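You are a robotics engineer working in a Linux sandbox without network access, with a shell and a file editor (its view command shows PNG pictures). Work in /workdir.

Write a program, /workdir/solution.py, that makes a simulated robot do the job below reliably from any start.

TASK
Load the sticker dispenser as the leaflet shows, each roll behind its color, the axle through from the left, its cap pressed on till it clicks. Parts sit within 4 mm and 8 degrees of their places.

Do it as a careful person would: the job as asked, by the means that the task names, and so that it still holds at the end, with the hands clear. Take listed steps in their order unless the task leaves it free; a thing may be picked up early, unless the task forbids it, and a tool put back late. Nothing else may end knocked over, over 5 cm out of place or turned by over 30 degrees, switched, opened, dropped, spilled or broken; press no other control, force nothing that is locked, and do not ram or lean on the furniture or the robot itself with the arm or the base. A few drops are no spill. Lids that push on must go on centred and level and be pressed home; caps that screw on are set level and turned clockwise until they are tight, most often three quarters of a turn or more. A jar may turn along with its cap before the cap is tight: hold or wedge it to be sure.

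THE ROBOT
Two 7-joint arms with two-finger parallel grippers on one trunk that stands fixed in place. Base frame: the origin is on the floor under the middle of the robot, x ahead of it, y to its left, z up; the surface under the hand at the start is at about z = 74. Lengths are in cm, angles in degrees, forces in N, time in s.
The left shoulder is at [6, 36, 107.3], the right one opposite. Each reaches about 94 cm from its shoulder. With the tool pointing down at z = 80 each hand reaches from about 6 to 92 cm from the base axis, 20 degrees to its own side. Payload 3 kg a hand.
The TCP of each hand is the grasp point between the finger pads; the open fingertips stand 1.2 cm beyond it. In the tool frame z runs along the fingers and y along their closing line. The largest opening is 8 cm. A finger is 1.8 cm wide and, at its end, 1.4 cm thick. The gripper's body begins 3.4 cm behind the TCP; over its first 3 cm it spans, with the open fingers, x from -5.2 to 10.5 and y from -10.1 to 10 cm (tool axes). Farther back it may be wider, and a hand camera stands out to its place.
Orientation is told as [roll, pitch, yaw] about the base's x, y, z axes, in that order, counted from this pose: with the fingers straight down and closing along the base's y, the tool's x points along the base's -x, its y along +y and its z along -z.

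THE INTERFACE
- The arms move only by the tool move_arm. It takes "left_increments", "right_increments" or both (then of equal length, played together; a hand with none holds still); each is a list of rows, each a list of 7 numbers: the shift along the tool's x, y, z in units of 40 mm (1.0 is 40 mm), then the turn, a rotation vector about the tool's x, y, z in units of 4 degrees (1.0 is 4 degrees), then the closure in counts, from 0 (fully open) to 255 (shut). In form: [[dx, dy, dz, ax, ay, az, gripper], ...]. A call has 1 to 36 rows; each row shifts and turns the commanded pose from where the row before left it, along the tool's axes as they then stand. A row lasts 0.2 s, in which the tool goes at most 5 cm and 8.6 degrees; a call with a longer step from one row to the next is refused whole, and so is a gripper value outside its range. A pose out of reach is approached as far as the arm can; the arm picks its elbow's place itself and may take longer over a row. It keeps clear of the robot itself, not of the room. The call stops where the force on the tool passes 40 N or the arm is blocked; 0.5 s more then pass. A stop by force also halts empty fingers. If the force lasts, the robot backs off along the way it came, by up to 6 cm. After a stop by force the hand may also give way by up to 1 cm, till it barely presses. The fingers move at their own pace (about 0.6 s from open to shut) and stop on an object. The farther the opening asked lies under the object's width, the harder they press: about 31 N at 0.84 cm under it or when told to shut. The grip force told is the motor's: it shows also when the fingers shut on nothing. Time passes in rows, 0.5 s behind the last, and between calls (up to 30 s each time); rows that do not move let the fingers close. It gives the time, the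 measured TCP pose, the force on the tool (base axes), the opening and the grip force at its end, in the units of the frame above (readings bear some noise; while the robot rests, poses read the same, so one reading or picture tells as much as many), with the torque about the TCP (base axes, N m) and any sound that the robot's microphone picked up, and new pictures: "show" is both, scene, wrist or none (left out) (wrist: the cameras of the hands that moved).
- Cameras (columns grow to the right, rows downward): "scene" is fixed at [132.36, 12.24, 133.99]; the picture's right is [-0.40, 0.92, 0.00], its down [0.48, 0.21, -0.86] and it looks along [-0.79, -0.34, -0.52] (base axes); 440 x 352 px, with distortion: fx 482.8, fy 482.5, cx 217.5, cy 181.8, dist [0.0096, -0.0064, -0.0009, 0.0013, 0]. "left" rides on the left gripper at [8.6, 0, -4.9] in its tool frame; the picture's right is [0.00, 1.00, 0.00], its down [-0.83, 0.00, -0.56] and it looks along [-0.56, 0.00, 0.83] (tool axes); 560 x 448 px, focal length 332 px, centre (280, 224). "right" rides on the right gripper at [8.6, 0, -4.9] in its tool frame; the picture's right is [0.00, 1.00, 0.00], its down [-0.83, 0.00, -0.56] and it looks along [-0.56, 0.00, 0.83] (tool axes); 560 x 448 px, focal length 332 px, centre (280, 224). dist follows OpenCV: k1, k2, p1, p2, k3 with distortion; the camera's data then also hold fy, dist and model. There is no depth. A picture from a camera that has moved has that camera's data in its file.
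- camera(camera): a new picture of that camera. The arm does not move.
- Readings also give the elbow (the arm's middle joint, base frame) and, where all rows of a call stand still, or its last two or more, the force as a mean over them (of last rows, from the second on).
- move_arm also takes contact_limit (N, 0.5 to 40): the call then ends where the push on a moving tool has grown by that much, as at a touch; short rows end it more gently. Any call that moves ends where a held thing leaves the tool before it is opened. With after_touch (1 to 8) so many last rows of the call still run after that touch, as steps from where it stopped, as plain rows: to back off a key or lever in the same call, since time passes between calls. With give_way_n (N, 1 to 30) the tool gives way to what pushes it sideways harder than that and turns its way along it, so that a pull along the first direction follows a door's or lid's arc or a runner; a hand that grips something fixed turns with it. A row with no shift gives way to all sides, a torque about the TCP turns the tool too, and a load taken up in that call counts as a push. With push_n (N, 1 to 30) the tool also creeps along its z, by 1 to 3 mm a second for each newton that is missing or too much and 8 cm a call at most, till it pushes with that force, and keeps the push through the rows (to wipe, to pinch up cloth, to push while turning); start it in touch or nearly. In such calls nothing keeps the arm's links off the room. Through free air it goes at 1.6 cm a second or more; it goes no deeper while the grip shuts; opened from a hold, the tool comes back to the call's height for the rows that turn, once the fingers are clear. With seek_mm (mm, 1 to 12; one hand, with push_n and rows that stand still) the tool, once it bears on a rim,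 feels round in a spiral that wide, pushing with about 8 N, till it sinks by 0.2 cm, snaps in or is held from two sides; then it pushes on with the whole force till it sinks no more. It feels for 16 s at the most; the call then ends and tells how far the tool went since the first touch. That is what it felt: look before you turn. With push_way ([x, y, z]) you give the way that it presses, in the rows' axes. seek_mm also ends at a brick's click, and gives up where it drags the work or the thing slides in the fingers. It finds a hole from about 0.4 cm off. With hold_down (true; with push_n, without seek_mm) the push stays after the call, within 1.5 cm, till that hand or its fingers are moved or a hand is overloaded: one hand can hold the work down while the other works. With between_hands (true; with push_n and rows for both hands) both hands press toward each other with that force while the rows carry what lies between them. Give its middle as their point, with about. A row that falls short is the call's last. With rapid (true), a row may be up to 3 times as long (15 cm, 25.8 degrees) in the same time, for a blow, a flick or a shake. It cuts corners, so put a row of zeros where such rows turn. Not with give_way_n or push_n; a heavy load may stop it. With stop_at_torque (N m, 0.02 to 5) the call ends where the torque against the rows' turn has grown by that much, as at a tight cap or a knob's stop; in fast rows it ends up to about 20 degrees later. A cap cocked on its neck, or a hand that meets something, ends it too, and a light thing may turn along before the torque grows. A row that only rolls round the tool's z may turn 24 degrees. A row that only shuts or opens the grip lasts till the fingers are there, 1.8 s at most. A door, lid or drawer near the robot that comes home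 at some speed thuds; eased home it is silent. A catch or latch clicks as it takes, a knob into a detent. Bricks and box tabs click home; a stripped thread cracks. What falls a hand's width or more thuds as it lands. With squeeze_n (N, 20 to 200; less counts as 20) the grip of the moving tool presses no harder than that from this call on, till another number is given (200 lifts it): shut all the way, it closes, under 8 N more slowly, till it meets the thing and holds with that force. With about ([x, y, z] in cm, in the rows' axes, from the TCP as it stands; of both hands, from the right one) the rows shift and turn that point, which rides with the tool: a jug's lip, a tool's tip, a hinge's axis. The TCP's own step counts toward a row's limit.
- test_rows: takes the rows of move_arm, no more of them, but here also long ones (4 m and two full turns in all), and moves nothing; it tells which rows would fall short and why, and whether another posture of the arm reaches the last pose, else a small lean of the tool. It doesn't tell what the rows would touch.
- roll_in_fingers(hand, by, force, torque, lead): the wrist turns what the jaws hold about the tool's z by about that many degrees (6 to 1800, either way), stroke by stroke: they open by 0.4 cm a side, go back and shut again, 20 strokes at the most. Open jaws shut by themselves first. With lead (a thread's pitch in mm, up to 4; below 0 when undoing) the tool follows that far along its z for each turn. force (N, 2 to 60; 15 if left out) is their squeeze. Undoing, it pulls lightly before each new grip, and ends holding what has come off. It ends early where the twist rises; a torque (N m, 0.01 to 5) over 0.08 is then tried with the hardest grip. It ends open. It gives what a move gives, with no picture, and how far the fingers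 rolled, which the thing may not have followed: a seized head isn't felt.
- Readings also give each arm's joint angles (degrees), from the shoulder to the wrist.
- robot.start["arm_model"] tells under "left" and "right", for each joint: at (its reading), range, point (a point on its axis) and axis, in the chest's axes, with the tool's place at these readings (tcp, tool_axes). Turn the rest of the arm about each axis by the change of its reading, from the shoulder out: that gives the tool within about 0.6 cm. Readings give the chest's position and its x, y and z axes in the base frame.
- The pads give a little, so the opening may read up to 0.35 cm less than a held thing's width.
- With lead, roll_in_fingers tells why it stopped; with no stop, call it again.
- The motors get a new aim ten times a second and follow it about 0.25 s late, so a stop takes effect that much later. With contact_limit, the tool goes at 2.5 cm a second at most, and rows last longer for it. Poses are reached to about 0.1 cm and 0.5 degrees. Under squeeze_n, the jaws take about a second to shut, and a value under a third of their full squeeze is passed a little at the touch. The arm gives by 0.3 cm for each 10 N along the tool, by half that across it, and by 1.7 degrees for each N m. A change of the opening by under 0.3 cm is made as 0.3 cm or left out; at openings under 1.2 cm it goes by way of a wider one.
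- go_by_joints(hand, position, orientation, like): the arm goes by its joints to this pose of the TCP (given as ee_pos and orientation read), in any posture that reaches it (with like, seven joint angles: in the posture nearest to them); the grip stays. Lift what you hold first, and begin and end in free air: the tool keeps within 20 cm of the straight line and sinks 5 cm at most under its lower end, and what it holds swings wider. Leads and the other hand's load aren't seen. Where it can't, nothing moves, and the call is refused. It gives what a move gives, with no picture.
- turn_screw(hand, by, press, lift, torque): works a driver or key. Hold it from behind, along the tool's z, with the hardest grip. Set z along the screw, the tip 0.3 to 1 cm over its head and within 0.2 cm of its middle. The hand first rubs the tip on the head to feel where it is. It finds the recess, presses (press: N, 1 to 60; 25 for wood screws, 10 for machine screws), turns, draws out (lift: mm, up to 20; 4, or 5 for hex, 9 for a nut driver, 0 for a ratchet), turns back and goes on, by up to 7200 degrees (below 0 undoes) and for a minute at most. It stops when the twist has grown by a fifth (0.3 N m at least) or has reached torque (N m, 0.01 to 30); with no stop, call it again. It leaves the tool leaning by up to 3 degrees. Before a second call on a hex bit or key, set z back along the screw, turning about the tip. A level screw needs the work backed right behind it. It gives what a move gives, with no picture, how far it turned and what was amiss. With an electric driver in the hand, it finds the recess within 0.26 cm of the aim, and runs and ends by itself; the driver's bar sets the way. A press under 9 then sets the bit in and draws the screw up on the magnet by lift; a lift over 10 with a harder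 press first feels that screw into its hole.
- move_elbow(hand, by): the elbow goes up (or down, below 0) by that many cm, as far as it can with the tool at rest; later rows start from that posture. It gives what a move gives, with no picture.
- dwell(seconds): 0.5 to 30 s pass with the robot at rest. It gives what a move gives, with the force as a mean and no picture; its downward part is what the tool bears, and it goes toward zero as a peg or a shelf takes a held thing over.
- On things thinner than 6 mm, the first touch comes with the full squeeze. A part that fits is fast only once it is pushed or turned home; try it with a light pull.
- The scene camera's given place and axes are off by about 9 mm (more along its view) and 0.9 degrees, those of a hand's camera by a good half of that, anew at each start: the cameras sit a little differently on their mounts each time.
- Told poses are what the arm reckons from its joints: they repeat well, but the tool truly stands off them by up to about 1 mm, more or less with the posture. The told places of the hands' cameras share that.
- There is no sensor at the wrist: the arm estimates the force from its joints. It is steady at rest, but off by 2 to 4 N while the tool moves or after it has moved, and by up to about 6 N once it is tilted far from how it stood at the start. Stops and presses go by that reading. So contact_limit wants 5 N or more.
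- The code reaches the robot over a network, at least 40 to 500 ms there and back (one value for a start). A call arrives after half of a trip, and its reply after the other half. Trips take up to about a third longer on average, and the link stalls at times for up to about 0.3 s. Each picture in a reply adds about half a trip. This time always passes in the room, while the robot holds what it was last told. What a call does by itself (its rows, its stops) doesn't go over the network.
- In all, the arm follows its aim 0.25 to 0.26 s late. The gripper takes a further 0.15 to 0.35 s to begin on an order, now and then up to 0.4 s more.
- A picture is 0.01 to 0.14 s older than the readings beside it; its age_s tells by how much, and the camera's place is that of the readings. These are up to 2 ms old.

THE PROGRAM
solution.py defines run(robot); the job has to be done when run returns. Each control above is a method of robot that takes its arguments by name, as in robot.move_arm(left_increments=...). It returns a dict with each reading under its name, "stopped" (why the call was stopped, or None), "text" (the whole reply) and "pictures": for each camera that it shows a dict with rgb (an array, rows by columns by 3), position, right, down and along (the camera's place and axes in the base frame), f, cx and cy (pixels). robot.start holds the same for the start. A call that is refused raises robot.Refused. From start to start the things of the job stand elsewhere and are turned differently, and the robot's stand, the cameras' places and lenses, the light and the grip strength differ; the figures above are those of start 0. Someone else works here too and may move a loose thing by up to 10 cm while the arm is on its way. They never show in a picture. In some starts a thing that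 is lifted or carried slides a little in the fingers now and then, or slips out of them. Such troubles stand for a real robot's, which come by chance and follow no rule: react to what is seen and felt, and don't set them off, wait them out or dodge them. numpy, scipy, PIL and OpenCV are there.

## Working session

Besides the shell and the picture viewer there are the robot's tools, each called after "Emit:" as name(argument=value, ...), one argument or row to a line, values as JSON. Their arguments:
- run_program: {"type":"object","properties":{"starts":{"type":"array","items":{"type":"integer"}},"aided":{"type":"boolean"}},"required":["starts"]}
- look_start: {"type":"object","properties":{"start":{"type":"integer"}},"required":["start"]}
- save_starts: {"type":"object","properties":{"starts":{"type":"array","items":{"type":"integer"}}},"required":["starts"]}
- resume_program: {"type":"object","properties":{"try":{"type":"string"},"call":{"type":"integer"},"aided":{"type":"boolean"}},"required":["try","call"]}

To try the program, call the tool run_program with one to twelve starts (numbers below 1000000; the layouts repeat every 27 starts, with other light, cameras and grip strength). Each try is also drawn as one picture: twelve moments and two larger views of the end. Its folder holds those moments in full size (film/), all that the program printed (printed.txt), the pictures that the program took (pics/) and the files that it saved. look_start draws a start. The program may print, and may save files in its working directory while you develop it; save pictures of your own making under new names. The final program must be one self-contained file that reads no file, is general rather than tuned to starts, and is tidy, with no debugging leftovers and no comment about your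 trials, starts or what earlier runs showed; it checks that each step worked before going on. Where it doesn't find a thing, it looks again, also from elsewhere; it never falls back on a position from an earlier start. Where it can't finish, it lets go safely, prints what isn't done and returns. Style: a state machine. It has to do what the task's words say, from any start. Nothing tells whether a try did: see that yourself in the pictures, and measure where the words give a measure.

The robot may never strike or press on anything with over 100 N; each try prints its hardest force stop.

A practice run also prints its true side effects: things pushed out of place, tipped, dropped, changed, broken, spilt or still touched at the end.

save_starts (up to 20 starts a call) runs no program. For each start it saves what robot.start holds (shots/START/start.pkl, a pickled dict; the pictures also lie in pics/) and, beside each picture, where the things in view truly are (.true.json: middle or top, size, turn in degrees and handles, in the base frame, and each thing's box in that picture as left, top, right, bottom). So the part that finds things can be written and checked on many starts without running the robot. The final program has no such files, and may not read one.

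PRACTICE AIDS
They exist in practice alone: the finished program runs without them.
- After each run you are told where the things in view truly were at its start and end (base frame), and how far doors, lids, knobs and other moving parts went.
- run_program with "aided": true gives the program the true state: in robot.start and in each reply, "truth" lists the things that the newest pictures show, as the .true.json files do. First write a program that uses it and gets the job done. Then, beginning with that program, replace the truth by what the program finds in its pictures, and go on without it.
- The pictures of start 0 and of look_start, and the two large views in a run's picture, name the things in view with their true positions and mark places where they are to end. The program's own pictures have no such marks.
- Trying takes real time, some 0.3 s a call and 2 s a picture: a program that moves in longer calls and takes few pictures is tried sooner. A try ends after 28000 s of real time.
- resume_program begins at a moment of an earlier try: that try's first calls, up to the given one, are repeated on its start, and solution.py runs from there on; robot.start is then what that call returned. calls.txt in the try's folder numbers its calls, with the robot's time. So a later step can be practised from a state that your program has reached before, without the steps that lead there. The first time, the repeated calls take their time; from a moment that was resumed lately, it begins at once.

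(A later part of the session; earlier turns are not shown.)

```bash
cd /workdir && cat src/d_bench.py
```

```text
# How far a fit may shift and turn a thing.
ON_TABLE = (1, 1, 0.002, 0.005, 0.005, 10)
UPRIGHT = (1, 1, 0.5, 0.15, 0.15, 10)
ANYHOW = (1, 1, 1, 10, 10, 10)
IN_PLACE = (0.2, 0.2, 0.15, 1, 1, 1)
IN_FINGERS = (0.5, 0.04, 0.5, 0.4, 8, 0.4)
# The marks by which a thing counts as seen: where it should be, where it may be, and anywhere.
FOUND, SURE, BEYOND_DOUBT = 0.17, 0.25, 0.33
# Rounded edges make things look a little smaller, hence lower, than they are.
SHORTFALL = 0.11
TRUNK = (block((-40, 18), span(50), (0, 76)) + block((-40, 5), span(10), (0, 150))
         + Solids(shift(6, span(36), 60) @ ALONG_Z, [(55, 8, 8)] * 2, [True] * 2))
HALF_TURN = turn(Z, [0, 180])
SPINS = turn(X, np.arange(0, 360, 15))

# A tool pose in a part's axes, the width that the fingers find there, the opening with which they come,
# and the offsets from that pose which they make good as they close.
Grasp = collections.namedtuple("Grasp", "pose width opening cost offsets", defaults=[0, shift([0])])
# How a part is put at a site: its seat there, the offsets from the seat by which it comes, the opening to let go.
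Placing = collections.namedtuple("Placing", "grasps seat way play backing", defaults=[None])
# How the other hand takes the thrust meanwhile: ways of its tool in the dispenser's axes, and its opening.
Backing = collections.namedtuple("Backing", "ways opening")


def pointing(x, y, z, yaw=0, tilt=0):
    """A tool pose. At yaw 0 its camera is on the -x side; tilt swings the fingers toward the camera's side."""
    return shift(x, y, z) @ turn(Z, yaw) @ turn(Y, tilt) @ FINGERS_DOWN


def fingertips(tilt):
    """How far the fingertips reach below the TCP."""
    return 1.21 * np.cos(np.radians(tilt)) + 0.9 * abs(np.sin(np.radians(tilt)))


def way(*offsets):
    return shift(*np.transpose(offsets))


class Thing(Body):
    """Something on the bench. rests: how it may stand on the table, first the way that it is laid out."""

    def __init__(self, name, shape, rests=(shift(),)):
        super().__init__(shape, None, ON_TABLE)
        self.name, self.rests = name, rests


class Part(Thing):
    """A thing to be put in its place.

    likeness: the turns that leave it as it is. lookalikes: those that only move its holes. fitting: how it is put in.
    turnings: how it is laid down anew where it lies wrong for that, the last step first.
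    holds: further grasps, good only for getting it out to free ground.
    doubt: the distance and angle by which a picture of it in the fingers may deceive; None if it tells nothing.
    """

    def __init__(self, name, shape, rests, likeness, fitting, turnings=(), holds=(), doubt=None, lookalikes=(0,)):
        super().__init__(name, shape, rests)
        self.likeness, self.fitting, self.turnings = likeness.reshape(-1, 4, 4), fitting, turnings
        self.holds, self.doubt, self.lookalikes, self.seated = holds, doubt, turn(X, lookalikes), False

    def is_at(self, poses):
        return any(within(alike, pose, 0.6, 8) for alike in self.pose @ self.likeness for pose in poses)


def backing_at(x, opening):
    """The fingertips come down outside of a point on the axle's line and move in against it."""
    tools = [pointing(0, 0, -0.3, yaw, tilt) @ shift(-0.9 if yaw else 0.9, 0, -1.15)
             for yaw, tilt in ((0, -30), (0, -15), (180, 20), (0, -2), (180, 3), (180, 40))]
    point = shift(x, AXLE_Y, AXLE_Z) @ turn(Z, 180 * (x > 0))
    return Backing(np.array([point @ way((-1.5, 0, 9), (-1.5, 0, 0), (0, 0, 0)) @ tool for tool in tools]), opening)


def laying(grasps, rest, play, lean=0, gap=0.1):
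    """A part is set down on the table, leaning by so much from the rest into which it then drops."""
    return Placing(grasps, rest, way((0, 0, 7), (0, 0, gap)) @ turn(Y, lean), play)


def frame_part():
    by_cradle = [Grasp(pointing(0, AXLE_Y, 2.6, yaw, tilt), 4.86, 6.4, abs(tilt) / 10)
                 for yaw in (0, 180) for tilt in (0, -10, 10)]
    by_ribs = [Grasp(pointing(0, AXLE_Y, 3.0, yaw, tilt), 5.04, 5.7, 1 + abs(tilt) / 10)
               for yaw in (-90, 90) for tilt in (0, -8, 8)]
    return Part("frame", frame_shape(), [shift()], shift(),
                Placing(by_cradle + by_ribs, shift(), way((0, 0, 11), (0, 0, 0)), 5.9))


def plate_part(name, x):
    upright = [Grasp(pointing(0, 0, 2.5, yaw, tilt), 7.0, 8, abs(tilt - 5) / 20)
               for yaw in (0, 180) for tilt in (5, -10, 20, 32)]
    outward, inward = HALF_TURN[::int(np.sign(x))]
    flat = [Grasp(side @ pointing(fingertips(90 - abs(tilt)) - 0.2, 0, 2.7, yaw, tilt), 7.0, 8, cost)
            for side, yaw, tilt, cost in ((outward, 0, 90, 3), (outward, 0, 70, 3.5),
                                          (outward, 180, -46, 5), (inward, 180, -46, 5))]
    holds = [Grasp(turn(X, spin) @ turn(Y, tilt) @ pointing(0, 0, out), width, 8, width - 7)
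             for spin, width in ((0, 7), (90, 7.4), (180, 7), (270, 7.4))
             for tilt, out in ((0, 2.5), (25, 2.2), (50, 1.3), (70, 1.1), (90, 1))]
    holds += [Grasp(turn(X, spin) @ pointing(0, 0, 3.3, 90), 0.4, 2.5, 1) for spin in range(0, 360, 30)]
    return Part(name, plate_shape(), [shift(0, 0, 4.3), shift(0, 0, 0.2) @ ALONG_Z], HALF_TURN,
                Placing(upright + flat, shift(x, AXLE_Y, 4.9), way((0, 0, 9), (0, 0, 2.3), (0, 0, 0)), 7.9),
                holds=holds, doubt=(0.5, 6), lookalikes=(0, 90, 180, 270))


def roll_part(tint):
    on_edge = [Grasp(pointing(0, 0, 0.65, yaw), 5.55, 7.2, 0, shift(0, 0, [0, 0.25])) for yaw in (0, 180)]
    flat = [Grasp(pointing(0.75, 0, 0, 0, 65), 5.55, 7.2)]
    holds = [Grasp(turn(Y, tilt) @ pointing(0, 0, 0.7), 5.55, 6.6) for tilt in range(0, 181, 18)]
    holds += [Grasp(pointing(0, 0, 2.4, 90), 2.5, 3.6, 0.5)]
    rests = [shift(0, 0, 3.7), shift(0, 0, 2.8), shift(0, 0, 1.25) @ ALONG_Z]
    return Part(tint + " roll", roll_shape(tint), rests, HALF_TURN[:, None] @ SPINS,
                Placing(on_edge, shift(BAYS[tint], AXLE_Y, 4.35), way((0, 0, 8), (0, 0, 0.42)), 6.6),
                [laying(flat, rests[1], 6.8, -8, 0.3)], holds, (0.6, 20))


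def axle_part():
    by_head = [Grasp(pointing(-7.05, 0, 0.03, yaw, tilt), 2.15, 3.8, cost, shift(0, 0, [0, 0.35]))
               for yaw, tilt, cost in ((180, 9, 0), (180, 18, 0.3), (180, 1, 0.5), (0, 0, 1))]
    holds = [Grasp(pointing(x, 0, 0.6, yaw, tilt), 1.0, 2.8, abs(x + 2) / 8)
             for x in (-4.5, -2, 1, 4) for yaw in (0, 180) for tilt in (0, -25, 25, 50)]
    return Part("axle", axle_shape(), [shift(0, 0, 2.28), shift(0, 0, 0.8) @ turn(Y, 2.7)], SPINS,
                Placing(by_head, shift(-0.22, AXLE_Y, AXLE_Z),
                        way((0, 0, 10), (-15.5, 0, 7), (-15.5, 0, 0), (0, 0, 0)), 3.4, backing_at(WALL_X + 0.1, 3)),
                holds=holds)


def cap_part():
    lying = [Grasp(pointing(0.55, 0, 0.55, yaw, tilt), 2.15, 3.8, cost)
             for yaw, tilt, cost in ((180, -15, 0), (0, 15, 0), (180, -2, 0.3), (0, 2, 0.3))]
    holds = [Grasp(turn(Z, yaw) @ turn(Y, tilt) @ pointing(0, 0, 0.7), 2.15, 3.2, 0, turn(Z, [0, -25, 25]))
             for yaw in (0, 180) for tilt in range(-90, 91, 30)]
    holds += [Grasp(pointing(0, 0, 0.9, yaw), 2.0, 3.2, 0.3) for yaw in (-90, 90)]
    rests = [shift(0, 0, 1) @ ALONG_Z, shift(0, 0, 1.1)]
    return Part("cap", cap_shape(), rests, SPINS,
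                Placing(lying, shift(WALL_X + 1, AXLE_Y, AXLE_Z), way((2.5, 0, 7), (2.5, 0, 0), (0, 0, 0)), 3.4,
                        backing_at(-7.8, 0)),
                [laying([Grasp(end @ pointing(0.7, 0, 0, 0, 68), 2.15, 4)], rests[1] @ end, 3, -24, 0.55)
                 for end in HALF_TURN], holds)


def bar_part():
    """A bar that lies with its holes to the sides is stood on end, and from there taken by its other faces."""
    lying = [Grasp(turn(Z, yaw) @ pointing(x, 0, 1.25, 0, tilt), 1.35, 3.4, cost)
             for yaw in (0, 180) for x, tilt, cost in ((0, 0, 0), (4, 10, 1), (4, 22, 1.2))]
    holds = [Grasp(turn(X, spin) @ pointing(x, 0, 0.9, 0, tilt), 1.35, 3, abs(x) / 8)
             for spin in (0, 90) for x in steps(5, 2.5) for tilt in (0, -25, 25, 50)]
    rests = [shift(0, 0, 0.7), shift(0, 0, 6.6) @ ALONG_Z]
    return Part("guide bar", bar_shape(), rests, HALF_TURN[:, None] @ turn(X, [0, 180]),
                Placing(lying, shift(0, PIN_Y, 3.3), way((0, 0, 8), (0, 0, 2.1), (0, 0, 1.2)), 1.75),
                [laying([Grasp(turn(X, spin) @ pointing(4.8, 0, 0.85, 180, -20), 1.35, 4)], rest, 4)
                 for spin, rest in zip((0, 90), rests)], holds, (0.2, 2.5), (0, 90))


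class Bench:
    """What is known of the table and the things on it."""

    def __init__(self):
        self.level = 74.0
        self.frame, self.leaflet = frame_part(), Thing("leaflet", leaflet_shape())
        self.plates = [plate_part("left plate", -SLOT_X), plate_part("right plate", SLOT_X)]
        self.rolls = [roll_part(tint) for tint in BAYS]
        self.axle, self.cap, self.bar = axle_part(), cap_part(), bar_part()
        self.parts = [*self.plates, *self.rolls, self.axle, self.cap, self.bar]
        self.in_order = [self.frame, *self.parts]
        self.things = [self.frame, self.leaflet, *self.rolls, *self.plates, self.axle, self.cap, self.bar]
        self.clear()

    def clear(self):
        self.holders = self.bounds = self.margins = Solids()
        for thing in self.things:
            thing.pose = None

    def seat(self, part):
        """From now on the part belongs to the frame."""
        self.frame.shape.take_in(part.shape.solids.at(part.fitting.seat))
        part.seated, part.pose = True, None

    def solids(self, *left_out):
        return sum((thing.shape.solids.at(thing.pose) for thing in self.things
                    if thing.pose is not None and not thing.hand and thing not in left_out), self.holders)

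    def obstacles(self, *left_out):
        return self.solids(*left_out) + self.bounds + TRUNK + block(span(200), span(200), (0, self.level - 0.15))

    def on_table(self, middle, yaw):
        return shift(middle[0], middle[1], self.level) @ turn(Z, yaw)

    def ground(self, step, middle=(65, -5), reach=50):
        """Points of the table within reach of the middle."""
        spots = grid(steps(reach, step), steps(reach, step), [0]) + [middle[0], middle[1], self.level]
        return spots[self.margins.distance(spots) > 0]

    def find(self, thing, views):
        """Looks in the pictures for a thing as it is laid out. Tells whether it is there."""
        step, screens, thing.slack = 1.0 if thing is self.leaflet else 0.6, self.solids(thing), UPRIGHT
        poses = resting_poses(thing.shape, thing.rests[0], self.ground(step), views, screens, step)
        thing.mark = best_of(thing, ranked(thing, poses, views), views, screens, tries=4)
        if thing.mark < FOUND:
            thing.pose = None
        return thing.pose is not None

    def locate(self, part, views, last, spots):
        """Gives a part the pose, the last one or any over the spots, that the pictures speak for. Returns its mark."""
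        screens = self.solids(part)
        for view in views:
            view.discount(screens + self.margins, self.level)

        def guess(poses, slack, tries, weight=1.0):
            part.slack = slack
            mark = best_of(part, poses, views, screens, tries, (8, 6, 4, 3, 2, 2, 1.5))
            core = carry(part.pose, part.shape.patches[0][1])
            free = np.median(screens.distance(core)) > 0.15 and self.margins.distance(core * [1, 1, 0]).max() > 0
            return mark * weight * (free or slack is IN_PLACE), part.pose, slack

        table = block(span(200), span(200), (0, self.level))
        guesses = [guess(tumbled_poses(part, spots, views, screens + table), ANYHOW, 8), guess(last[None], ANYHOW, 1)]
        guesses += [guess(ranked(part, resting_poses(part.shape, rest, spots, views, screens, 0.6), views),
                          ON_TABLE, 4, 1.1) for rest in part.rests]
        if part is self.frame:
            guesses.append(guess(self.on_table(where(last), heading(last))[None], ON_TABLE, 1, 1.25))
        else:
            guesses.append(guess(self.way_in(part)[::-1], IN_PLACE, 15, 1.25))
        mark, pose, slack = max(guesses, key=FIRST)
        self.dbg = [round(g[0], 2) for g in guesses]
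        alikes = [guess(alike[None], slack, 1) for alike in pose @ part.lookalikes]
        self.dbg += [[round(g[0], 2) for g in alikes]]
        part.pose = max(alikes, key=FIRST)[1]
        self.is_reversed(part, views)
        return mark

    def is_reversed(self, part, views):
        """Whether a part is the cap and has its bore at the other end than was thought; if so, that is put right."""
        if part is not self.cap:
            return False
        here, there = (bore_shown(pose, views, self.solids(part)) for pose in part.pose @ HALF_TURN)
        if there > here:
            part.pose = part.pose @ turn(Z, 180)
        return there > here

    def refit(self, thing, poses, view, slack, reaches=(7, 5, 3, 2, 2, 2)):
        """Gives a thing the best of some poses, if the picture shows it at one of them. Tells whether it does."""
        held, screens, before, thing.slack = view.hand.load, self.solids(thing), thing.pose, slack
        if held not in (None, thing):
            screens += held.shape.solids.at(held.placed(view))
        thing.mark = best_of(thing, ranked(thing, poses, [view]), [view], screens, 2, reaches)
        if thing.mark < FOUND:
            thing.pose = before
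        return thing.mark >= FOUND

    def track(self, thing, view):
        """Finds a thing anew near where it was. Tells whether it is there."""
        tries = grid(steps(0.75, 0.25), steps(0.75, 0.25), steps(6, 2) * max(1, 4 / thing.shape.radius))
        poses = shift(*(where(thing.pose) + tries * [1, 1, 0]).T) @ turn(Z, tries[:, 2]) @ attitude(thing.pose)
        return self.refit(thing, poses, view, ON_TABLE)

    def has_slid(self, part, view):
        """Whether a part plainly lies otherwise in the fingers than was thought; if so, it gets its new pose."""
        if not part.doubt:
            return False
        tries, before = grid(steps(1.2, 0.15), steps(1.2, 0.15), steps(18, 3)), part.pose
        poses = shift(tries[:, 0], 0, tries[:, 1]) @ turn(Y, tries[:, 2]) @ before
        self.refit(part, poses, view, IN_FINGERS, (12, 8, 6, 4, 3, 3))
        if part.mark < SURE or within(part.pose, before, *part.doubt):
            part.pose = before
        return part.pose is not before

    def sits(self, part, view):
        """Whether the picture shows a part in its place."""
        seat = self.frame.pose @ part.fitting.seat
        return self.refit(part, seat @ shift(steps(0.4, 0.2)), view, IN_PLACE) and part.is_at([seat])

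    def way_in(self, part):
        """The poses through which a part passes on the last stretch to its place."""
        return self.frame.pose @ between(part.fitting.way[-2], shift(), 40) @ part.fitting.seat

    def lay_out(self, views):
        """Works out the stand and the tray from the parts in them, and how far the job's share of the bench goes."""
        stand, tray = (np.mean([where(part.pose) for part in parts], 0) for parts in (self.plates, self.rolls))
        yaw = heading(self.plates[0].pose)
        row = self.on_table(stand, yaw + 180 * round((heading(self.leaflet.pose) - yaw) / 180))
        self.holders = (block(span(3.5), span(3.5), (0, 0.5)) + block(span(3), span(2.7), (0, 1.9))).at(row)
        for side in self.on_table(tray, yaw) @ HALF_TURN:
            self.holders += block(span(9), (0, 3.1), (-2, 0)).at(side @ shift(0, 0, 0.47) @ turn(X, 30))
        (tray_x, _, _), (_, back, _) = carry(inverse(row), np.array([tray, where(self.leaflet.pose)]))
        onward = -np.sign(tray_x)
        wall = block(span(150), (back + 20, back + 60), (-80, 150))
        self.bounds = (wall + block((21 * onward, 90 * onward), span(60), (-1, 30))).at(row)
        edge = Body(table_edge_shape(), None, UPRIGHT)
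        best_of(edge, ranked(edge, row @ shift(tray_x / 2, np.arange(-45, -6, 0.2)), views), views, self.solids())
        front = where(inverse(row) @ edge.pose)[1]
        under = (-self.level - 1, 0.6)
        self.margins = (block(span(150), (front - 90, front), under) + block(span(150), (back + 4, back + 90), under)
                        + block((tray_x - 11 * onward, tray_x - 90 * onward), span(90), under)
                        + block((21 * onward, 150 * onward), span(90), under)).at(row)
        self.margins += block(span(22), (0, 20), under).at(self.leaflet.pose)

    def add_cradle(self):
        cradle = block(span(5.5), span(1.5), (0, 0.5)) + block(span(4.5), span(1.0), (0, 1.7))
        self.holders += cradle.at(self.on_table(where(self.axle.pose), heading(self.axle.pose)))


def calibrate_on_fingers(hand, views):
    """Finds how a hand's camera really sits from where it sees the open fingers."""
    hand.table_colour = np.median([view.colours[::4, ::4] for view in views], axis=(0, 1, 2))
    pads = Body(PADS, shift(), (0.5, 0.5, 0.5, 0.01, 0.01, 0.01), hand)
    offsets = grid(steps(1.5, 0.08), steps(1.5, 0.08), steps(2.7, 0.15)) @ MOUNT[:3, :3].T
    hand.mount.pose = MOUNT
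    best_of(pads, ranked(pads, shift(*offsets.T), views), views, Solids(), tries=1)
    hand.mount.pose = inverse(pads.pose) @ MOUNT


def calibrate(bench, views, reaches):
    """Fits the cameras' mounts, the table's height and the things found so far to all the pictures at once."""
    hands = {view.hand: Body(PADS, shift(), ON_TABLE, view.hand) for view in views}
    things = [thing for thing in bench.things if thing.pose is not None and thing is not bench.leaflet]
    sightings = [(view, hands[view.hand], Solids()) for view in views]
    sightings += [(view, thing, bench.solids(thing)) for view in views for thing in things]
    for thing in things:
        thing.slack = UPRIGHT
    fit(sightings, [hand.mount for hand in hands] + things, reaches)
    bench.level = SHORTFALL + np.median([where(thing.pose)[2] - where(thing.rests[0])[2] for thing in things])
    for thing in things:
        yaw = heading(thing.pose @ inverse(thing.rests[0]))
        thing.pose = thing.home = bench.on_table(where(thing.pose), yaw) @ thing.rests[0]
    around = carry(bench.frame.pose, grid(steps(14, 1), steps(12, 1), [0]))
    for hand in hands:
        colours = []
        for view in views:
            pixels = view.project(around)
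            bare = view.shows(pixels) & ~bench.solids().hide(around, where(view.camera)) & (view.hand is hand)
            colours.append(view.read(view.colours, pixels[bare]))
        hand.table_colour = np.median(np.concatenate(colours), 0)
```

```bash
cd /workdir && cat src/e_plan.py
```

```text
HOVER, LIFT = 9, 12
EASY = np.array([(-140, -75, -140, 48, -140, 18, -185), (140, 75, 140, 155, 140, 150, 95)])


@dataclasses.dataclass
class Choice:
    """A part's trip. hold is the tool's pose in the part's axes, origin the part's pose as it was taken."""

    part: Part
    placing: Placing
    site: np.ndarray
    hand: object
    grasp: Grasp
    hold: np.ndarray
    backing: int
    origin: np.ndarray = None
    tries: int = 0

    @property
    def pick(self):
        return self.part.pose @ self.hold


def gripper_balls(opening):
    """Balls (x, y, z, radius) in the tool's axes that enclose the gripper with some room to spare."""
    def across(*offsets):
        return np.outer((-1, 1), opening / 2 + np.array(offsets)).ravel()
    return np.vstack([grid(span(0.85), across(0.05, 1.32), [1.1], [0.15]), grid([0], across(0.7), [0.2], [0.9]),
                      grid([0], across(1.5), [-2.3], [1.3]), grid(span(1.4), steps(9.6, 2.4), [-3.9], [1.1]),
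                      grid([0], steps(8, 4), [-8.5], [3.2]), grid([0], [0], (-14, -20, -26), [5.8]),
                      [(-3.6, 0, -6.3, 2.9), (5, 0, -7, 2.8), (9.2, 0, -6.6, 3.4)]])


def arm_balls(hand, joints, opening):
    """The middles and radii of balls that enclose a gripper, its load and its forearm."""
    tool, points, axes = hand.kinematics.forward(joints)
    balls = gripper_balls(opening)
    if hand.load:
        balls = np.r_[balls, np.insert(carry(hand.load.pose, hand.load.shape.edges(X + Y)[0][::6]), 3, 0.8, 1)]
    forearm = np.linspace(points[..., 3, :], points[..., 5, :], 6, axis=-2)
    housing = forearm[..., 3:, :] - 8.5 * axes[..., 5:6, :]
    return (np.concatenate([carry(tool, balls[:, :3]), forearm, housing], -2),
            np.r_[balls[:, 3], [8.5] * 6, 5.5, 5.5, 8])


def clearance(obstacles, middles, radii):
    return (obstacles.distance(middles) - radii).min(-1)


def tightness(room):
    """The cost of having so little room."""
    return np.where(room > 0, np.maximum(0, 1 - room / 1.5) ** 2, np.inf)


def strain(hand, joints):
    """The cost of a posture: it grows toward the joints' limits."""
    cost = ((np.maximum(0, np.maximum(EASY[0] - joints, joints - EASY[1])) / 10) ** 2).sum(-1)
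    allowed = ((joints > hand.kinematics.low + 4) & (joints < hand.kinematics.high - 4)).all(-1)
    return np.where(allowed, cost, np.inf)


def from_above(tools):
    return (tools[..., 2, 2] < -0.3) & (abs(tools[..., 2, 1]) < 0.4)


def outlook(eye, target, yaw):
    """The tool pose that sets the camera at the eye, looking at the target."""
    x, y, z = turn(Z, -yaw)[:3, :3] @ np.subtract(target, eye)
    camera = shift(*eye) @ turn(Z, yaw) @ turn(X, np.degrees(np.arctan2(y, -z)))
    camera = camera @ turn(Y, -np.degrees(np.arctan2(x, np.hypot(y, z)))) @ FINGERS_DOWN @ turn(Z, 90)
    return camera @ inverse(MOUNT)


def lookout(tool):
    """The tool's pose, set upright if it leans so far that its camera would miss what lies under it."""
    return tool if -0.45 < tool[2, 0] < 0.75 else pointing(*where(tool), heading(tool @ turn(Z, 90)) - 90)


class Planner:
    """Chooses where the dispenser stands, which hand takes a part and how, and the ways through the air."""

    def __init__(self, bench, hands):
        self.bench, self.hands = bench, hands

    def other(self, hand):
        return self.hands[hand is self.hands[0]]

    def parked(self, hand):
        return block(span(12), span(11), (-4, 50)).at(shift(*where(hand.park)))

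    def rate(self, hand, poses, opening, obstacles):
        """The cost of a hand's passing through rows of poses (the last but two axes), and its balls there."""
        joints = hand.kinematics.solve(poses)
        costs = strain(hand, joints).max(-1)
        middles, radii = arm_balls(hand, np.nan_to_num(joints), opening)
        able = np.isfinite(costs)
        costs[able] += tightness(clearance(obstacles, middles[able], radii).min(-1))
        return costs, middles, radii

    def backings(self, hand, backing, sites, obstacles, middles, radii):
        """The cost and the number of the best way to back the work at each site, beside the other hand's balls."""
        costs, own, own_radii = self.rate(hand, sites[:, None, None] @ backing.ways, backing.opening, obstacles)
        big = radii > 2.5
        room = np.linalg.norm(own[:, :, -1, own_radii > 2.5, None] - middles[:, None, None, big], axis=-1)
        costs += tightness((room - own_radii[own_radii > 2.5, None] - radii[big]).min((-1, -2)))
        return costs.min(1), costs.argmin(1)

    def puttings(self, hand, placing, grasp, sites, obstacles):
        """The cost of a placing at each site, and the number of the way by which the other hand backs it."""
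        helper, poses = self.other(hand), sites[:, None] @ placing.way @ placing.seat @ grasp.pose
        costs, middles, radii = self.rate(hand, poses, placing.play, obstacles + self.parked(helper))
        backings, able = np.zeros(len(sites), int), np.isfinite(costs)
        if placing.backing:
            more, backings[able] = self.backings(helper, placing.backing, sites[able], obstacles, middles[able, -1], radii)
            costs[able] += more
        return costs + grasp.cost, backings

    def takings(self, hand, part, grasp, obstacles):
        """The poses from above that give a grasp of a part, each with its cost and the arm's balls."""
        picks = part.pose @ part.likeness[:, None] @ grasp.offsets @ grasp.pose
        offsets, picks = np.nonzero(from_above(picks))[1], picks[from_above(picks)]
        costs, middles, radii = self.rate(hand, raised(picks[:, None], [0, LIFT / 4, LIFT]), grasp.opening,
                                          obstacles + self.parked(self.other(hand)))
        costs += 10 * abs(picks[:, 2, 1]) + (offsets > 0)
        return [(picks[k], costs[k], middles[k, 0], radii) for k in np.flatnonzero(np.isfinite(costs))]

    def choose(self, part, placing, sites, extra=0):
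        """The best way to take a part to one of the sites, which may have extra costs; None if there is none."""
        bench, options = self.bench, [(np.inf, None)]
        beside = bench.obstacles(part, bench.frame) if placing is part.fitting else bench.obstacles(part)
        for hand, grasp in itertools.product(self.hands, placing.grasps):
            takings = self.takings(hand, part, grasp, bench.obstacles(part))
            if takings:
                costs, backings = self.puttings(hand, placing, grasp, sites, beside)
                k = np.argmin(costs + extra)
                options += [((costs + extra)[k] + cost + np.sum(np.divide(apart(hand.pose, pick), (100, 300))),
                             Choice(part, placing, sites[k], hand, grasp, inverse(part.pose) @ pick, backings[k]))
                            for pick, cost, _, _ in takings]
        return min(options, key=FIRST)[1]

    def ease(self, part, sites):
        """The least cost of fitting a part, in its turn, for the dispenser at each of the sites."""
        bench, never = self.bench, np.full(len(sites), np.inf)
        built = bench.in_order[:bench.in_order.index(part)]
        dispenser = sum((other.shape.solids.at(other.fitting.seat) for other in built), Solids())
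        obstacles = bench.obstacles(part, *built)

        def taking(hand, grasp):
            return np.min([never] + [cost + tightness(clearance(dispenser, carry(inverse(sites), middles), radii))
                                     for _, cost, middles, radii in self.takings(hand, part, grasp, obstacles)], 0)

        turns = itertools.product(self.hands, part.turnings[0].grasps if part is bench.cap else ())
        turned, least = np.min([never] + [taking(hand, grasp) for hand, grasp in turns], 0), never
        for hand, grasp in itertools.product(self.hands, part.fitting.grasps):
            costs = np.minimum(turned, taking(hand, grasp))
            able = np.isfinite(costs)
            costs[able] += self.puttings(hand, part.fitting, grasp, sites[able], obstacles)[0]
            least = np.minimum(least, costs)
        return least

    def free_sites(self, part, halves, step, yaws):
        """Poses on the table with free ground of the given half sizes, and the costs of their tightness."""
        bench = self.bench
        spots = grid(np.arange(36, 80, step), steps(32, step), [bench.level])
        taken = bench.solids(part) + bench.margins
        spots = spots[taken.distance(spots) > min(halves)]
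        sites = (shift(*spots.T)[:, None] @ turn(Z, np.arange(0, 360, yaws))).reshape(-1, 4, 4)
        room = taken.distance(carry(sites, grid(*(np.linspace(*span(half), 5) for half in halves), [0.5]))).min(-1)
        return sites[room > 1.2], tightness((room[room > 1.2] - 1.2) / 2)

    def site(self):
        """The place for the dispenser where all parts are easiest to put in; where it stands if that will do."""
        bench, frame = self.bench, self.bench.frame
        sites, costs = self.free_sites(frame, (7.5, 5.5), 2, 15)
        sites, costs = np.r_[[frame.pose], sites], np.r_[-3, costs]
        for part, kept in ((bench.axle, 400), (bench.cap, 150), (frame, 80), *((part, 40) for part in bench.parts[:5]),
                           (bench.bar, 1)):
            more = self.ease(part, sites)
            if part is frame:
                more[np.all(sites == frame.pose, (1, 2))] = 0
            best = np.argsort(costs + more)[:kept]
            sites, costs = sites[best], (costs + more)[best]
        self.cost = costs[0]
        return sites[0] if np.isfinite(costs[0]) else None

    def laying_down(self, part, placing, sequels):
        """The best way to lay a part down on free ground, where one of the sequels (hand, grasp, cost) can take it."""
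        obstacles = self.bench.obstacles(part)
        if not any(self.takings(hand, part, grasp, obstacles) for hand in self.hands for grasp in placing.grasps):
            return None
        sites, costs = self.free_sites(part, carry(placing.seat, part.shape.points).max(0)[:2] + (1.5, 2.4), 3, 30)
        costs += np.linalg.norm(where(sites) - where(part.pose), axis=1) / 30
        near = np.argsort(costs)[:900]
        sites, costs, then = sites[near], costs[near], np.full(len(near), 50.0)
        for hand, grasp, cost in sequels:
            picks = placing.seat @ part.likeness @ grasp.pose
            picks = picks[from_above(picks) & (abs(picks[:, 2, 1]) < 0.14)]
            for pick in picks[::1 + len(picks) // 6]:
                then = np.minimum(then, cost + self.rate(hand, raised((sites @ pick)[:, None], [0, LIFT]),
                                                         grasp.opening + 1.5, obstacles)[0])
        return self.choose(part, placing, sites, costs + then)

    def as_it_lies(self, part):
        """A placing that takes a part by its easiest hold and sets it down in the same attitude; None if there is none."""
        obstacles = self.bench.obstacles(part)
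        takings = [(cost + grasp.cost, pick, grasp) for hand in self.hands for grasp in part.holds
                   for pick, cost, _, _ in self.takings(hand, part, grasp, obstacles)]
        if not takings:
            return None
        _, pick, grasp = min(takings, key=FIRST)
        seat, balls = attitude(pick @ inverse(grasp.pose)), gripper_balls(grasp.opening)
        lowest = min(carry(seat, part.shape.points)[:, 2].min(),
                     (carry(seat @ grasp.pose, balls[:, :3])[:, 2] - balls[:, 3]).min())
        return laying([grasp], raised(seat, -lowest), grasp.opening)

    def turning(self, part):
        """The best way to lay down a part that cannot be fitted from where and how it lies."""
        bench, sequels = self.bench, []
        for hand, grasp in itertools.product(self.hands, part.fitting.grasps):
            costs, _ = self.puttings(hand, part.fitting, grasp, bench.frame.pose[None],
                                     bench.obstacles(part, bench.frame))
            sequels += [(hand, grasp, cost) for cost in costs[np.isfinite(costs)]]
        for placing in part.turnings:
            choice = self.laying_down(part, placing, sequels)
            if choice:
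                return choice
            sequels += [(hand, grasp, 10) for hand in self.hands for grasp in placing.grasps]
        placing = self.as_it_lies(part)
        return placing and self.laying_down(part, placing, sequels)

    def vantages(self, point):
        """A few hands and poses that give pictures of the table round a point from different sides."""
        target, yaws = np.array([*point[:2], self.bench.level]), np.arange(0, 360, 30)
        poses = np.array([outlook(target + turn(Z, yaw)[:3, :3] @ (-15, 0, 29), target, yaw) for yaw in yaws])
        costs = np.array([self.rate(hand, poses[:, None], 8, self.bench.obstacles() + self.parked(self.other(hand)))[0]
                          for hand in self.hands])
        chosen = []
        while len(chosen) < 4 and np.isfinite(costs.min()):
            side, k = np.unravel_index(costs.argmin(), costs.shape)
            chosen.append((side, k))
            costs[:, abs((yaws - yaws[k] + 180) % 360 - 180) < 50] = np.inf
        return [(self.hands[side], poses[k]) for side, k in sorted(chosen)]

    def routes(self, hand, goal):
        """Yields lists of (pose, joints) by which a hand can swing to the goal through free air, the shortest first."""
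        obstacles = self.bench.obstacles()
        ends = (where(hand.pose) + where(goal)) / 2
        halfway = hand.kinematics.forward((hand.joints + np.nan_to_num(hand.kinematics.solve(goal))) / 2)[0]
        halfway = shift(*ends - where(halfway)) @ halfway
        lists = [[*first, *middle, *last, goal] for first in ([], [raised(hand.pose, 10)])
                 for middle in ([], [raised(halfway, 5)], [raised(halfway, 18)], [hand.park])
                 for last in ([], [raised(goal, 10)])]
        for poses in sorted(lists, key=len):
            stops = hand.kinematics.solve(np.array(poses))
            if not np.isfinite(strain(hand, stops)).all():
                continue
            path = np.linspace(np.r_[[hand.joints], stops[:-1]], stops, 24)
            tips = where(hand.kinematics.forward(path)[0])
            astray = np.linalg.norm(tips - np.linspace(tips[0], tips[-1], 24), axis=-1).max()
            sunk = (np.minimum(tips[0, :, 2], tips[-1, :, 2]) - tips[..., 2]).max()
            room = clearance(obstacles, *arm_balls(hand, path, hand.gap))
            if astray < 18 and sunk < 4 and room.min() > min(1.5, room[0, 0] - 0.2, room[-1, -1] - 0.2):
                yield list(zip(poses, stops))
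```

```bash
cd /workdir && cat src/f_hand.py src/z_dev.py
```

```text
TOUCH = 12


class Setback(Exception):
    """A step that did not work out."""


class Hand:
    """One arm with its gripper and camera.

    pose is where the tool is read to be, aim where it was last sent, trail the way by which it came from free air.
    """

    def __init__(self, robot, side, park):
        self.robot, self.side, self.park = robot, side, park
        self.kinematics = Kinematics(robot.start, side)
        self.mount = Body(None, MOUNT, [0.5] * 6, self)
        self.table_colour = self.load = None
        self.sounds = []
        self.note(robot.start)
        self.aim, self.opening, self.trail = self.pose, 8, []

    def note(self, reply):
        spin = Rotation.from_euler("xyz", reply[self.side + "_orientation"], degrees=True).as_rotvec()
        self.pose = twist(reply[self.side + "_ee_pos"], spin) @ FINGERS_DOWN
        self.joints = np.array(reply[self.side + "_joint angles"])
        self.gap = reply[self.side + "_finger_gap"]
        self.force = np.array(reply[self.side + "_wrist_force"])
        self.sounds += [reply["heard"]] if reply.get("heard") else []

    def look(self):
        return View(self, self.robot.camera(camera=self.side)["pictures"][self.side], self.gap)

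    def rows(self, goal, count):
        poses = np.r_[[self.aim], between(self.aim, goal, count)]
        closure = round(255 * (1 - self.opening / 8))
        return [[*(where(step) / 4).tolist(), *(np.degrees(rotvec(step)) / 4).tolist(), closure]
                for step in inverse(poses[:-1]) @ poses[1:]]

    def slide(self, goal, stride=2.5, **limits):
        """Moves the tool straight to the goal."""
        distance, angle = apart(self.aim, goal)
        move(self.robot, {self: goal}, int(np.clip(np.ceil(max(distance / stride, angle / 5)), 1, 36)), **limits)

    def feel(self, goal):
        """Moves the tool slowly toward the goal till it touches something. Returns how far it is short."""
        self.slide(goal, 0.5, contact_limit=TOUCH)
        return apart(self.pose, goal)[0]

    def advance(self, goal, leeway=0.4):
        """Feels its way to the goal, in among the things."""
        self.trail.append(self.aim)
        if self.feel(goal) > leeway:
            raise Setback(f"the {self.side} hand met something on its way")

    def withdraw(self):
        while self.trail:
            self.slide(self.trail[-1], 1.5)
            self.trail.pop()

    def settle(self, goal):
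        """Takes up what the arm lags behind its aim."""
        for _ in range(3):
            distance, angle = apart(self.pose, goal)
            if distance + angle / 8 < 0.08:
                break
            self.aim = self.pose
            self.slide(goal)

    def grip(self, opening):
        self.opening = opening
        self.slide(self.aim)

    def swing(self, goal, joints):
        """Goes to the goal by the joints."""
        angles = Rotation.from_matrix((goal @ FINGERS_DOWN)[:3, :3]).as_euler("xyz", degrees=True)
        reply = self.robot.go_by_joints(hand=self.side, position=where(goal).tolist(), orientation=angles.tolist(),
                                        like=joints.tolist())
        self.note(self.robot.dwell(seconds=0.5))
        self.aim = self.pose if reply["stopped"] else goal
        if reply["stopped"]:
            raise Setback(reply["stopped"])


def move(robot, goals, count, **limits):
    """Moves one or both hands straight to their goals in so many rows. Any stop but a touch is a setback."""
    rows = {hand.side + "_increments": hand.rows(goal, count) for hand, goal in goals.items()}
    reply = robot.move_arm(**rows, **limits)
    for hand, goal in goals.items():
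        hand.note(reply)
        hand.aim = hand.pose if reply["stopped"] else goal
    if reply["stopped"] and "as was asked" not in reply["stopped"]:
        raise Setback(reply["stopped"])
    return reply


import pickle,time,traceback,builtins
np.set_printoptions(suppress=True,precision=2,linewidth=220)
LOG=open('log.txt','w');REC=[];LAST={}
def log(*a): builtins.print(*a,file=LOG,flush=True)
def print(*a): builtins.print(*[str(x)[:150] for x in a]);log('##',*a)
class Spy:
    def __init__(s,r): s.r=r;s.start=r.start;s.Refused=r.Refused;s.n=0
    def __getattr__(s,k):
        def call(**a):
            try: r=getattr(s.r,k)(**a)
            except s.Refused as e: log('  REFUSED',k,str(e)[:200]);raise
            s.n+=1
            if k=='camera': LAST.update(truth=r.get('truth',[]),pic=r['pictures'][a['camera']],n=s.n)
            elif k!='dwell':
                for h in ('left','right'):
                    if h+'_increments' in a or a.get('hand')==h:
                        log(f'  {s.n}',k[:2],h[0],r['time_s'],r[h+'_ee_pos'],'F',r[h+'_wrist_force'],'g',r[h+'_finger_gap'],[round(v) for v in r[h+'_joint angles']] if k[0]=='g' else '',(r['stopped'] or '').replace('the force on the tool changed by as much as was asked','TOUCH').replace('; the commanded pose is now the measured one','').replace("; the commanded pose now lies on the row's line",'').replace('stopped in ','')[:90],r.get('heard') or '')
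            return r
        return call
_look=Hand.look
def look(h):
    v=_look(h);v.raw=dict(pic={k:x for k,x in LAST['pic'].items() if k!='rgb'},truth=LAST['truth'],gap=v.gap,side=h.side,n=LAST['n']);cv2.imwrite('p%d.png'%LAST['n'],LAST['pic']['rgb'][...,::-1]);return v
Hand.look=look
def _wrap(cls,name):
    f=getattr(cls,name)
    def g(self,*a,**k):
        t=time.process_time()
        try: return f(self,*a,**k)
        finally:
            c=self.choice
            if name=='plan' and c and c.origin is None and c.part.pose is not None: log('PLANNED',c.part.name,c.hand.side,'' if c.placing is c.part.fitting else 'turn%s'%[k for k,t in enumerate(c.part.turnings) if t is c.placing],[g is c.grasp for g in c.placing.grasps].index(True),where(c.pick),'->',where(c.site),round(float(heading(c.site))),'%.0fs'%(time.process_time()-t))
    setattr(cls,name,lambda self,*a,**k:(log(name.upper()),LAST.update(state=name,job=self),g(self,*a,**k))[2])
for st in State:
    if st is not State.END: _wrap(Job,st.name.lower())
WORD={'frame':'frame','left plate':'plate','right plate':'plate','axle':'dispenser axle','cap':'cap','guide bar':'bar','leaflet':'leaflet',**{c+' roll':c for c in BAYS}}
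def _err(thing,view,truth=None):
    T=[t for t in truth or view.raw['truth'] if WORD[thing.name] in t['name']]
    if thing.pose is None: return 'none '+str([(t['centre'],t['yaw'],t['tilt']) for t in T])
    P=thing.placed(view)@shift(0,0,3*(thing.name=='frame'))
    if not T: return 'at %s %.1f tilt %.1f'%(where(P),heading(P),np.degrees(np.arcsin(P[2,0])))
    t=min(T,key=lambda t:np.linalg.norm(t['centre']-where(P)))
    return 'err %s yaw %.1f tilt %.1f/%s'%(P[:3,:3].T@(where(P)-t['centre']),(heading(P)-t['yaw']+45)%90-45,np.degrees(np.arcsin(np.clip(P[2,0],-1,1))),t.get('tilt'))
def _state(b): return dict(level=b.level,solids=[vars(s) for s in (b.holders,b.bounds,b.margins)],things=[(t.pose,t.hand and t.hand.side,getattr(t,'seated',0)) for t in b.things],hands={h.side:(h.mount.pose,h.table_colour) for h in LAST['job'].hands},state=LAST['state'])
_refit=Bench.refit
def refit(b,thing,poses,view,slack,*a):
    st=_state(b);p0=thing.pose;e0=_err(thing,view) if thing.hand else '';m=_refit(b,thing,poses,view,slack,*a)
    d=inverse(p0)@thing.pose
    log('TRACK',len(REC),LAST['state'][:4],thing.name,'held' if thing.hand else '','%.2f'%thing.mark,'moved',where(d),np.degrees(rotvec(d)).round(1),_err(thing,view),'PRIOR '+e0 if e0 else '')
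    REC.append(dict(st,name=thing.name,views=[view.raw],result=thing.pose,mark=thing.mark,slack=slack))
    return m
Bench.refit=refit
_slid=Bench.has_slid
def slid(b,p,v):
    m=_slid(b,p,v)
    if m: log('## SLID',p.name)
    return m
Bench.has_slid=slid
DROPS=3
_carry=Job.carry;DROPPED=set()
def _drop(job):
    c=job.choice;h=c.hand
    if 'rng' not in LAST:
        LAST['rng']=np.random.default_rng(int(sum(job.robot.start['left_ee_pos'])*100+job.robot.start['pictures']['left']['rgb'].sum()));LAST['todo']=LAST['rng'].choice(9,DROPS,replace=False,p=np.array([2,2,2,1.4,1.4,1.4,3,2,3])/18.2)
    rng=LAST['rng']
    if job.bench.in_order.index(c.part) in LAST['todo'] and c.part not in DROPPED and (c.placing is c.part.fitting or rng.random()<.5):
        DROPPED.add(c.part);goal=job.tool_poses()[0];t=rng.random()
        j=h.joints*(1-t)+t*h.kinematics.solve(goal);p=h.kinematics.forward(j)[0];job.travel(h,p)
        log('## DROP',c.part.name,round(t,2),where(p))
        v=unit(where(goal)-where(c.origin))*[1,1,0]*4*t*(1-t)*rng.random()*6
        h.opening=min(8,c.grasp.width+1.2);h.slide(shift(*v)@p,np.linalg.norm(v)/4+1e-3);h.grip(0)
        raise Setback('dropped')
    return _carry(job)
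Job.carry=_drop
_locate=Bench.locate
def locate(b,thing,views,last,spots):
    st=_state(b);t=time.process_time();m=_locate(b,thing,views,last,spots);T=[t for v in views for t in v.raw['truth']]
    log('LOCATE',len(REC),thing.name,len(views),'%.2f'%m,str(b.dbg).replace('np.float64(','').replace(')',''),_err(thing,views[-1],T)[:150],where(thing.pose))
    scan=LAST['state']=='scan'
    REC.append(dict(st,name=thing.name,views=[v.raw for v in views],result=thing.pose,mark=m,middle=(65,-5) if scan else where(last),last=last,reach=50 if scan else 16))
    return m
Bench.locate=locate
_run=run
def run(robot):
    try: _run(Spy(robot))
    except Exception: builtins.print(traceback.format_exc()[-900:]);log('## CRASH')
    pickle.dump(REC,open('rec.pkl','wb'))
```

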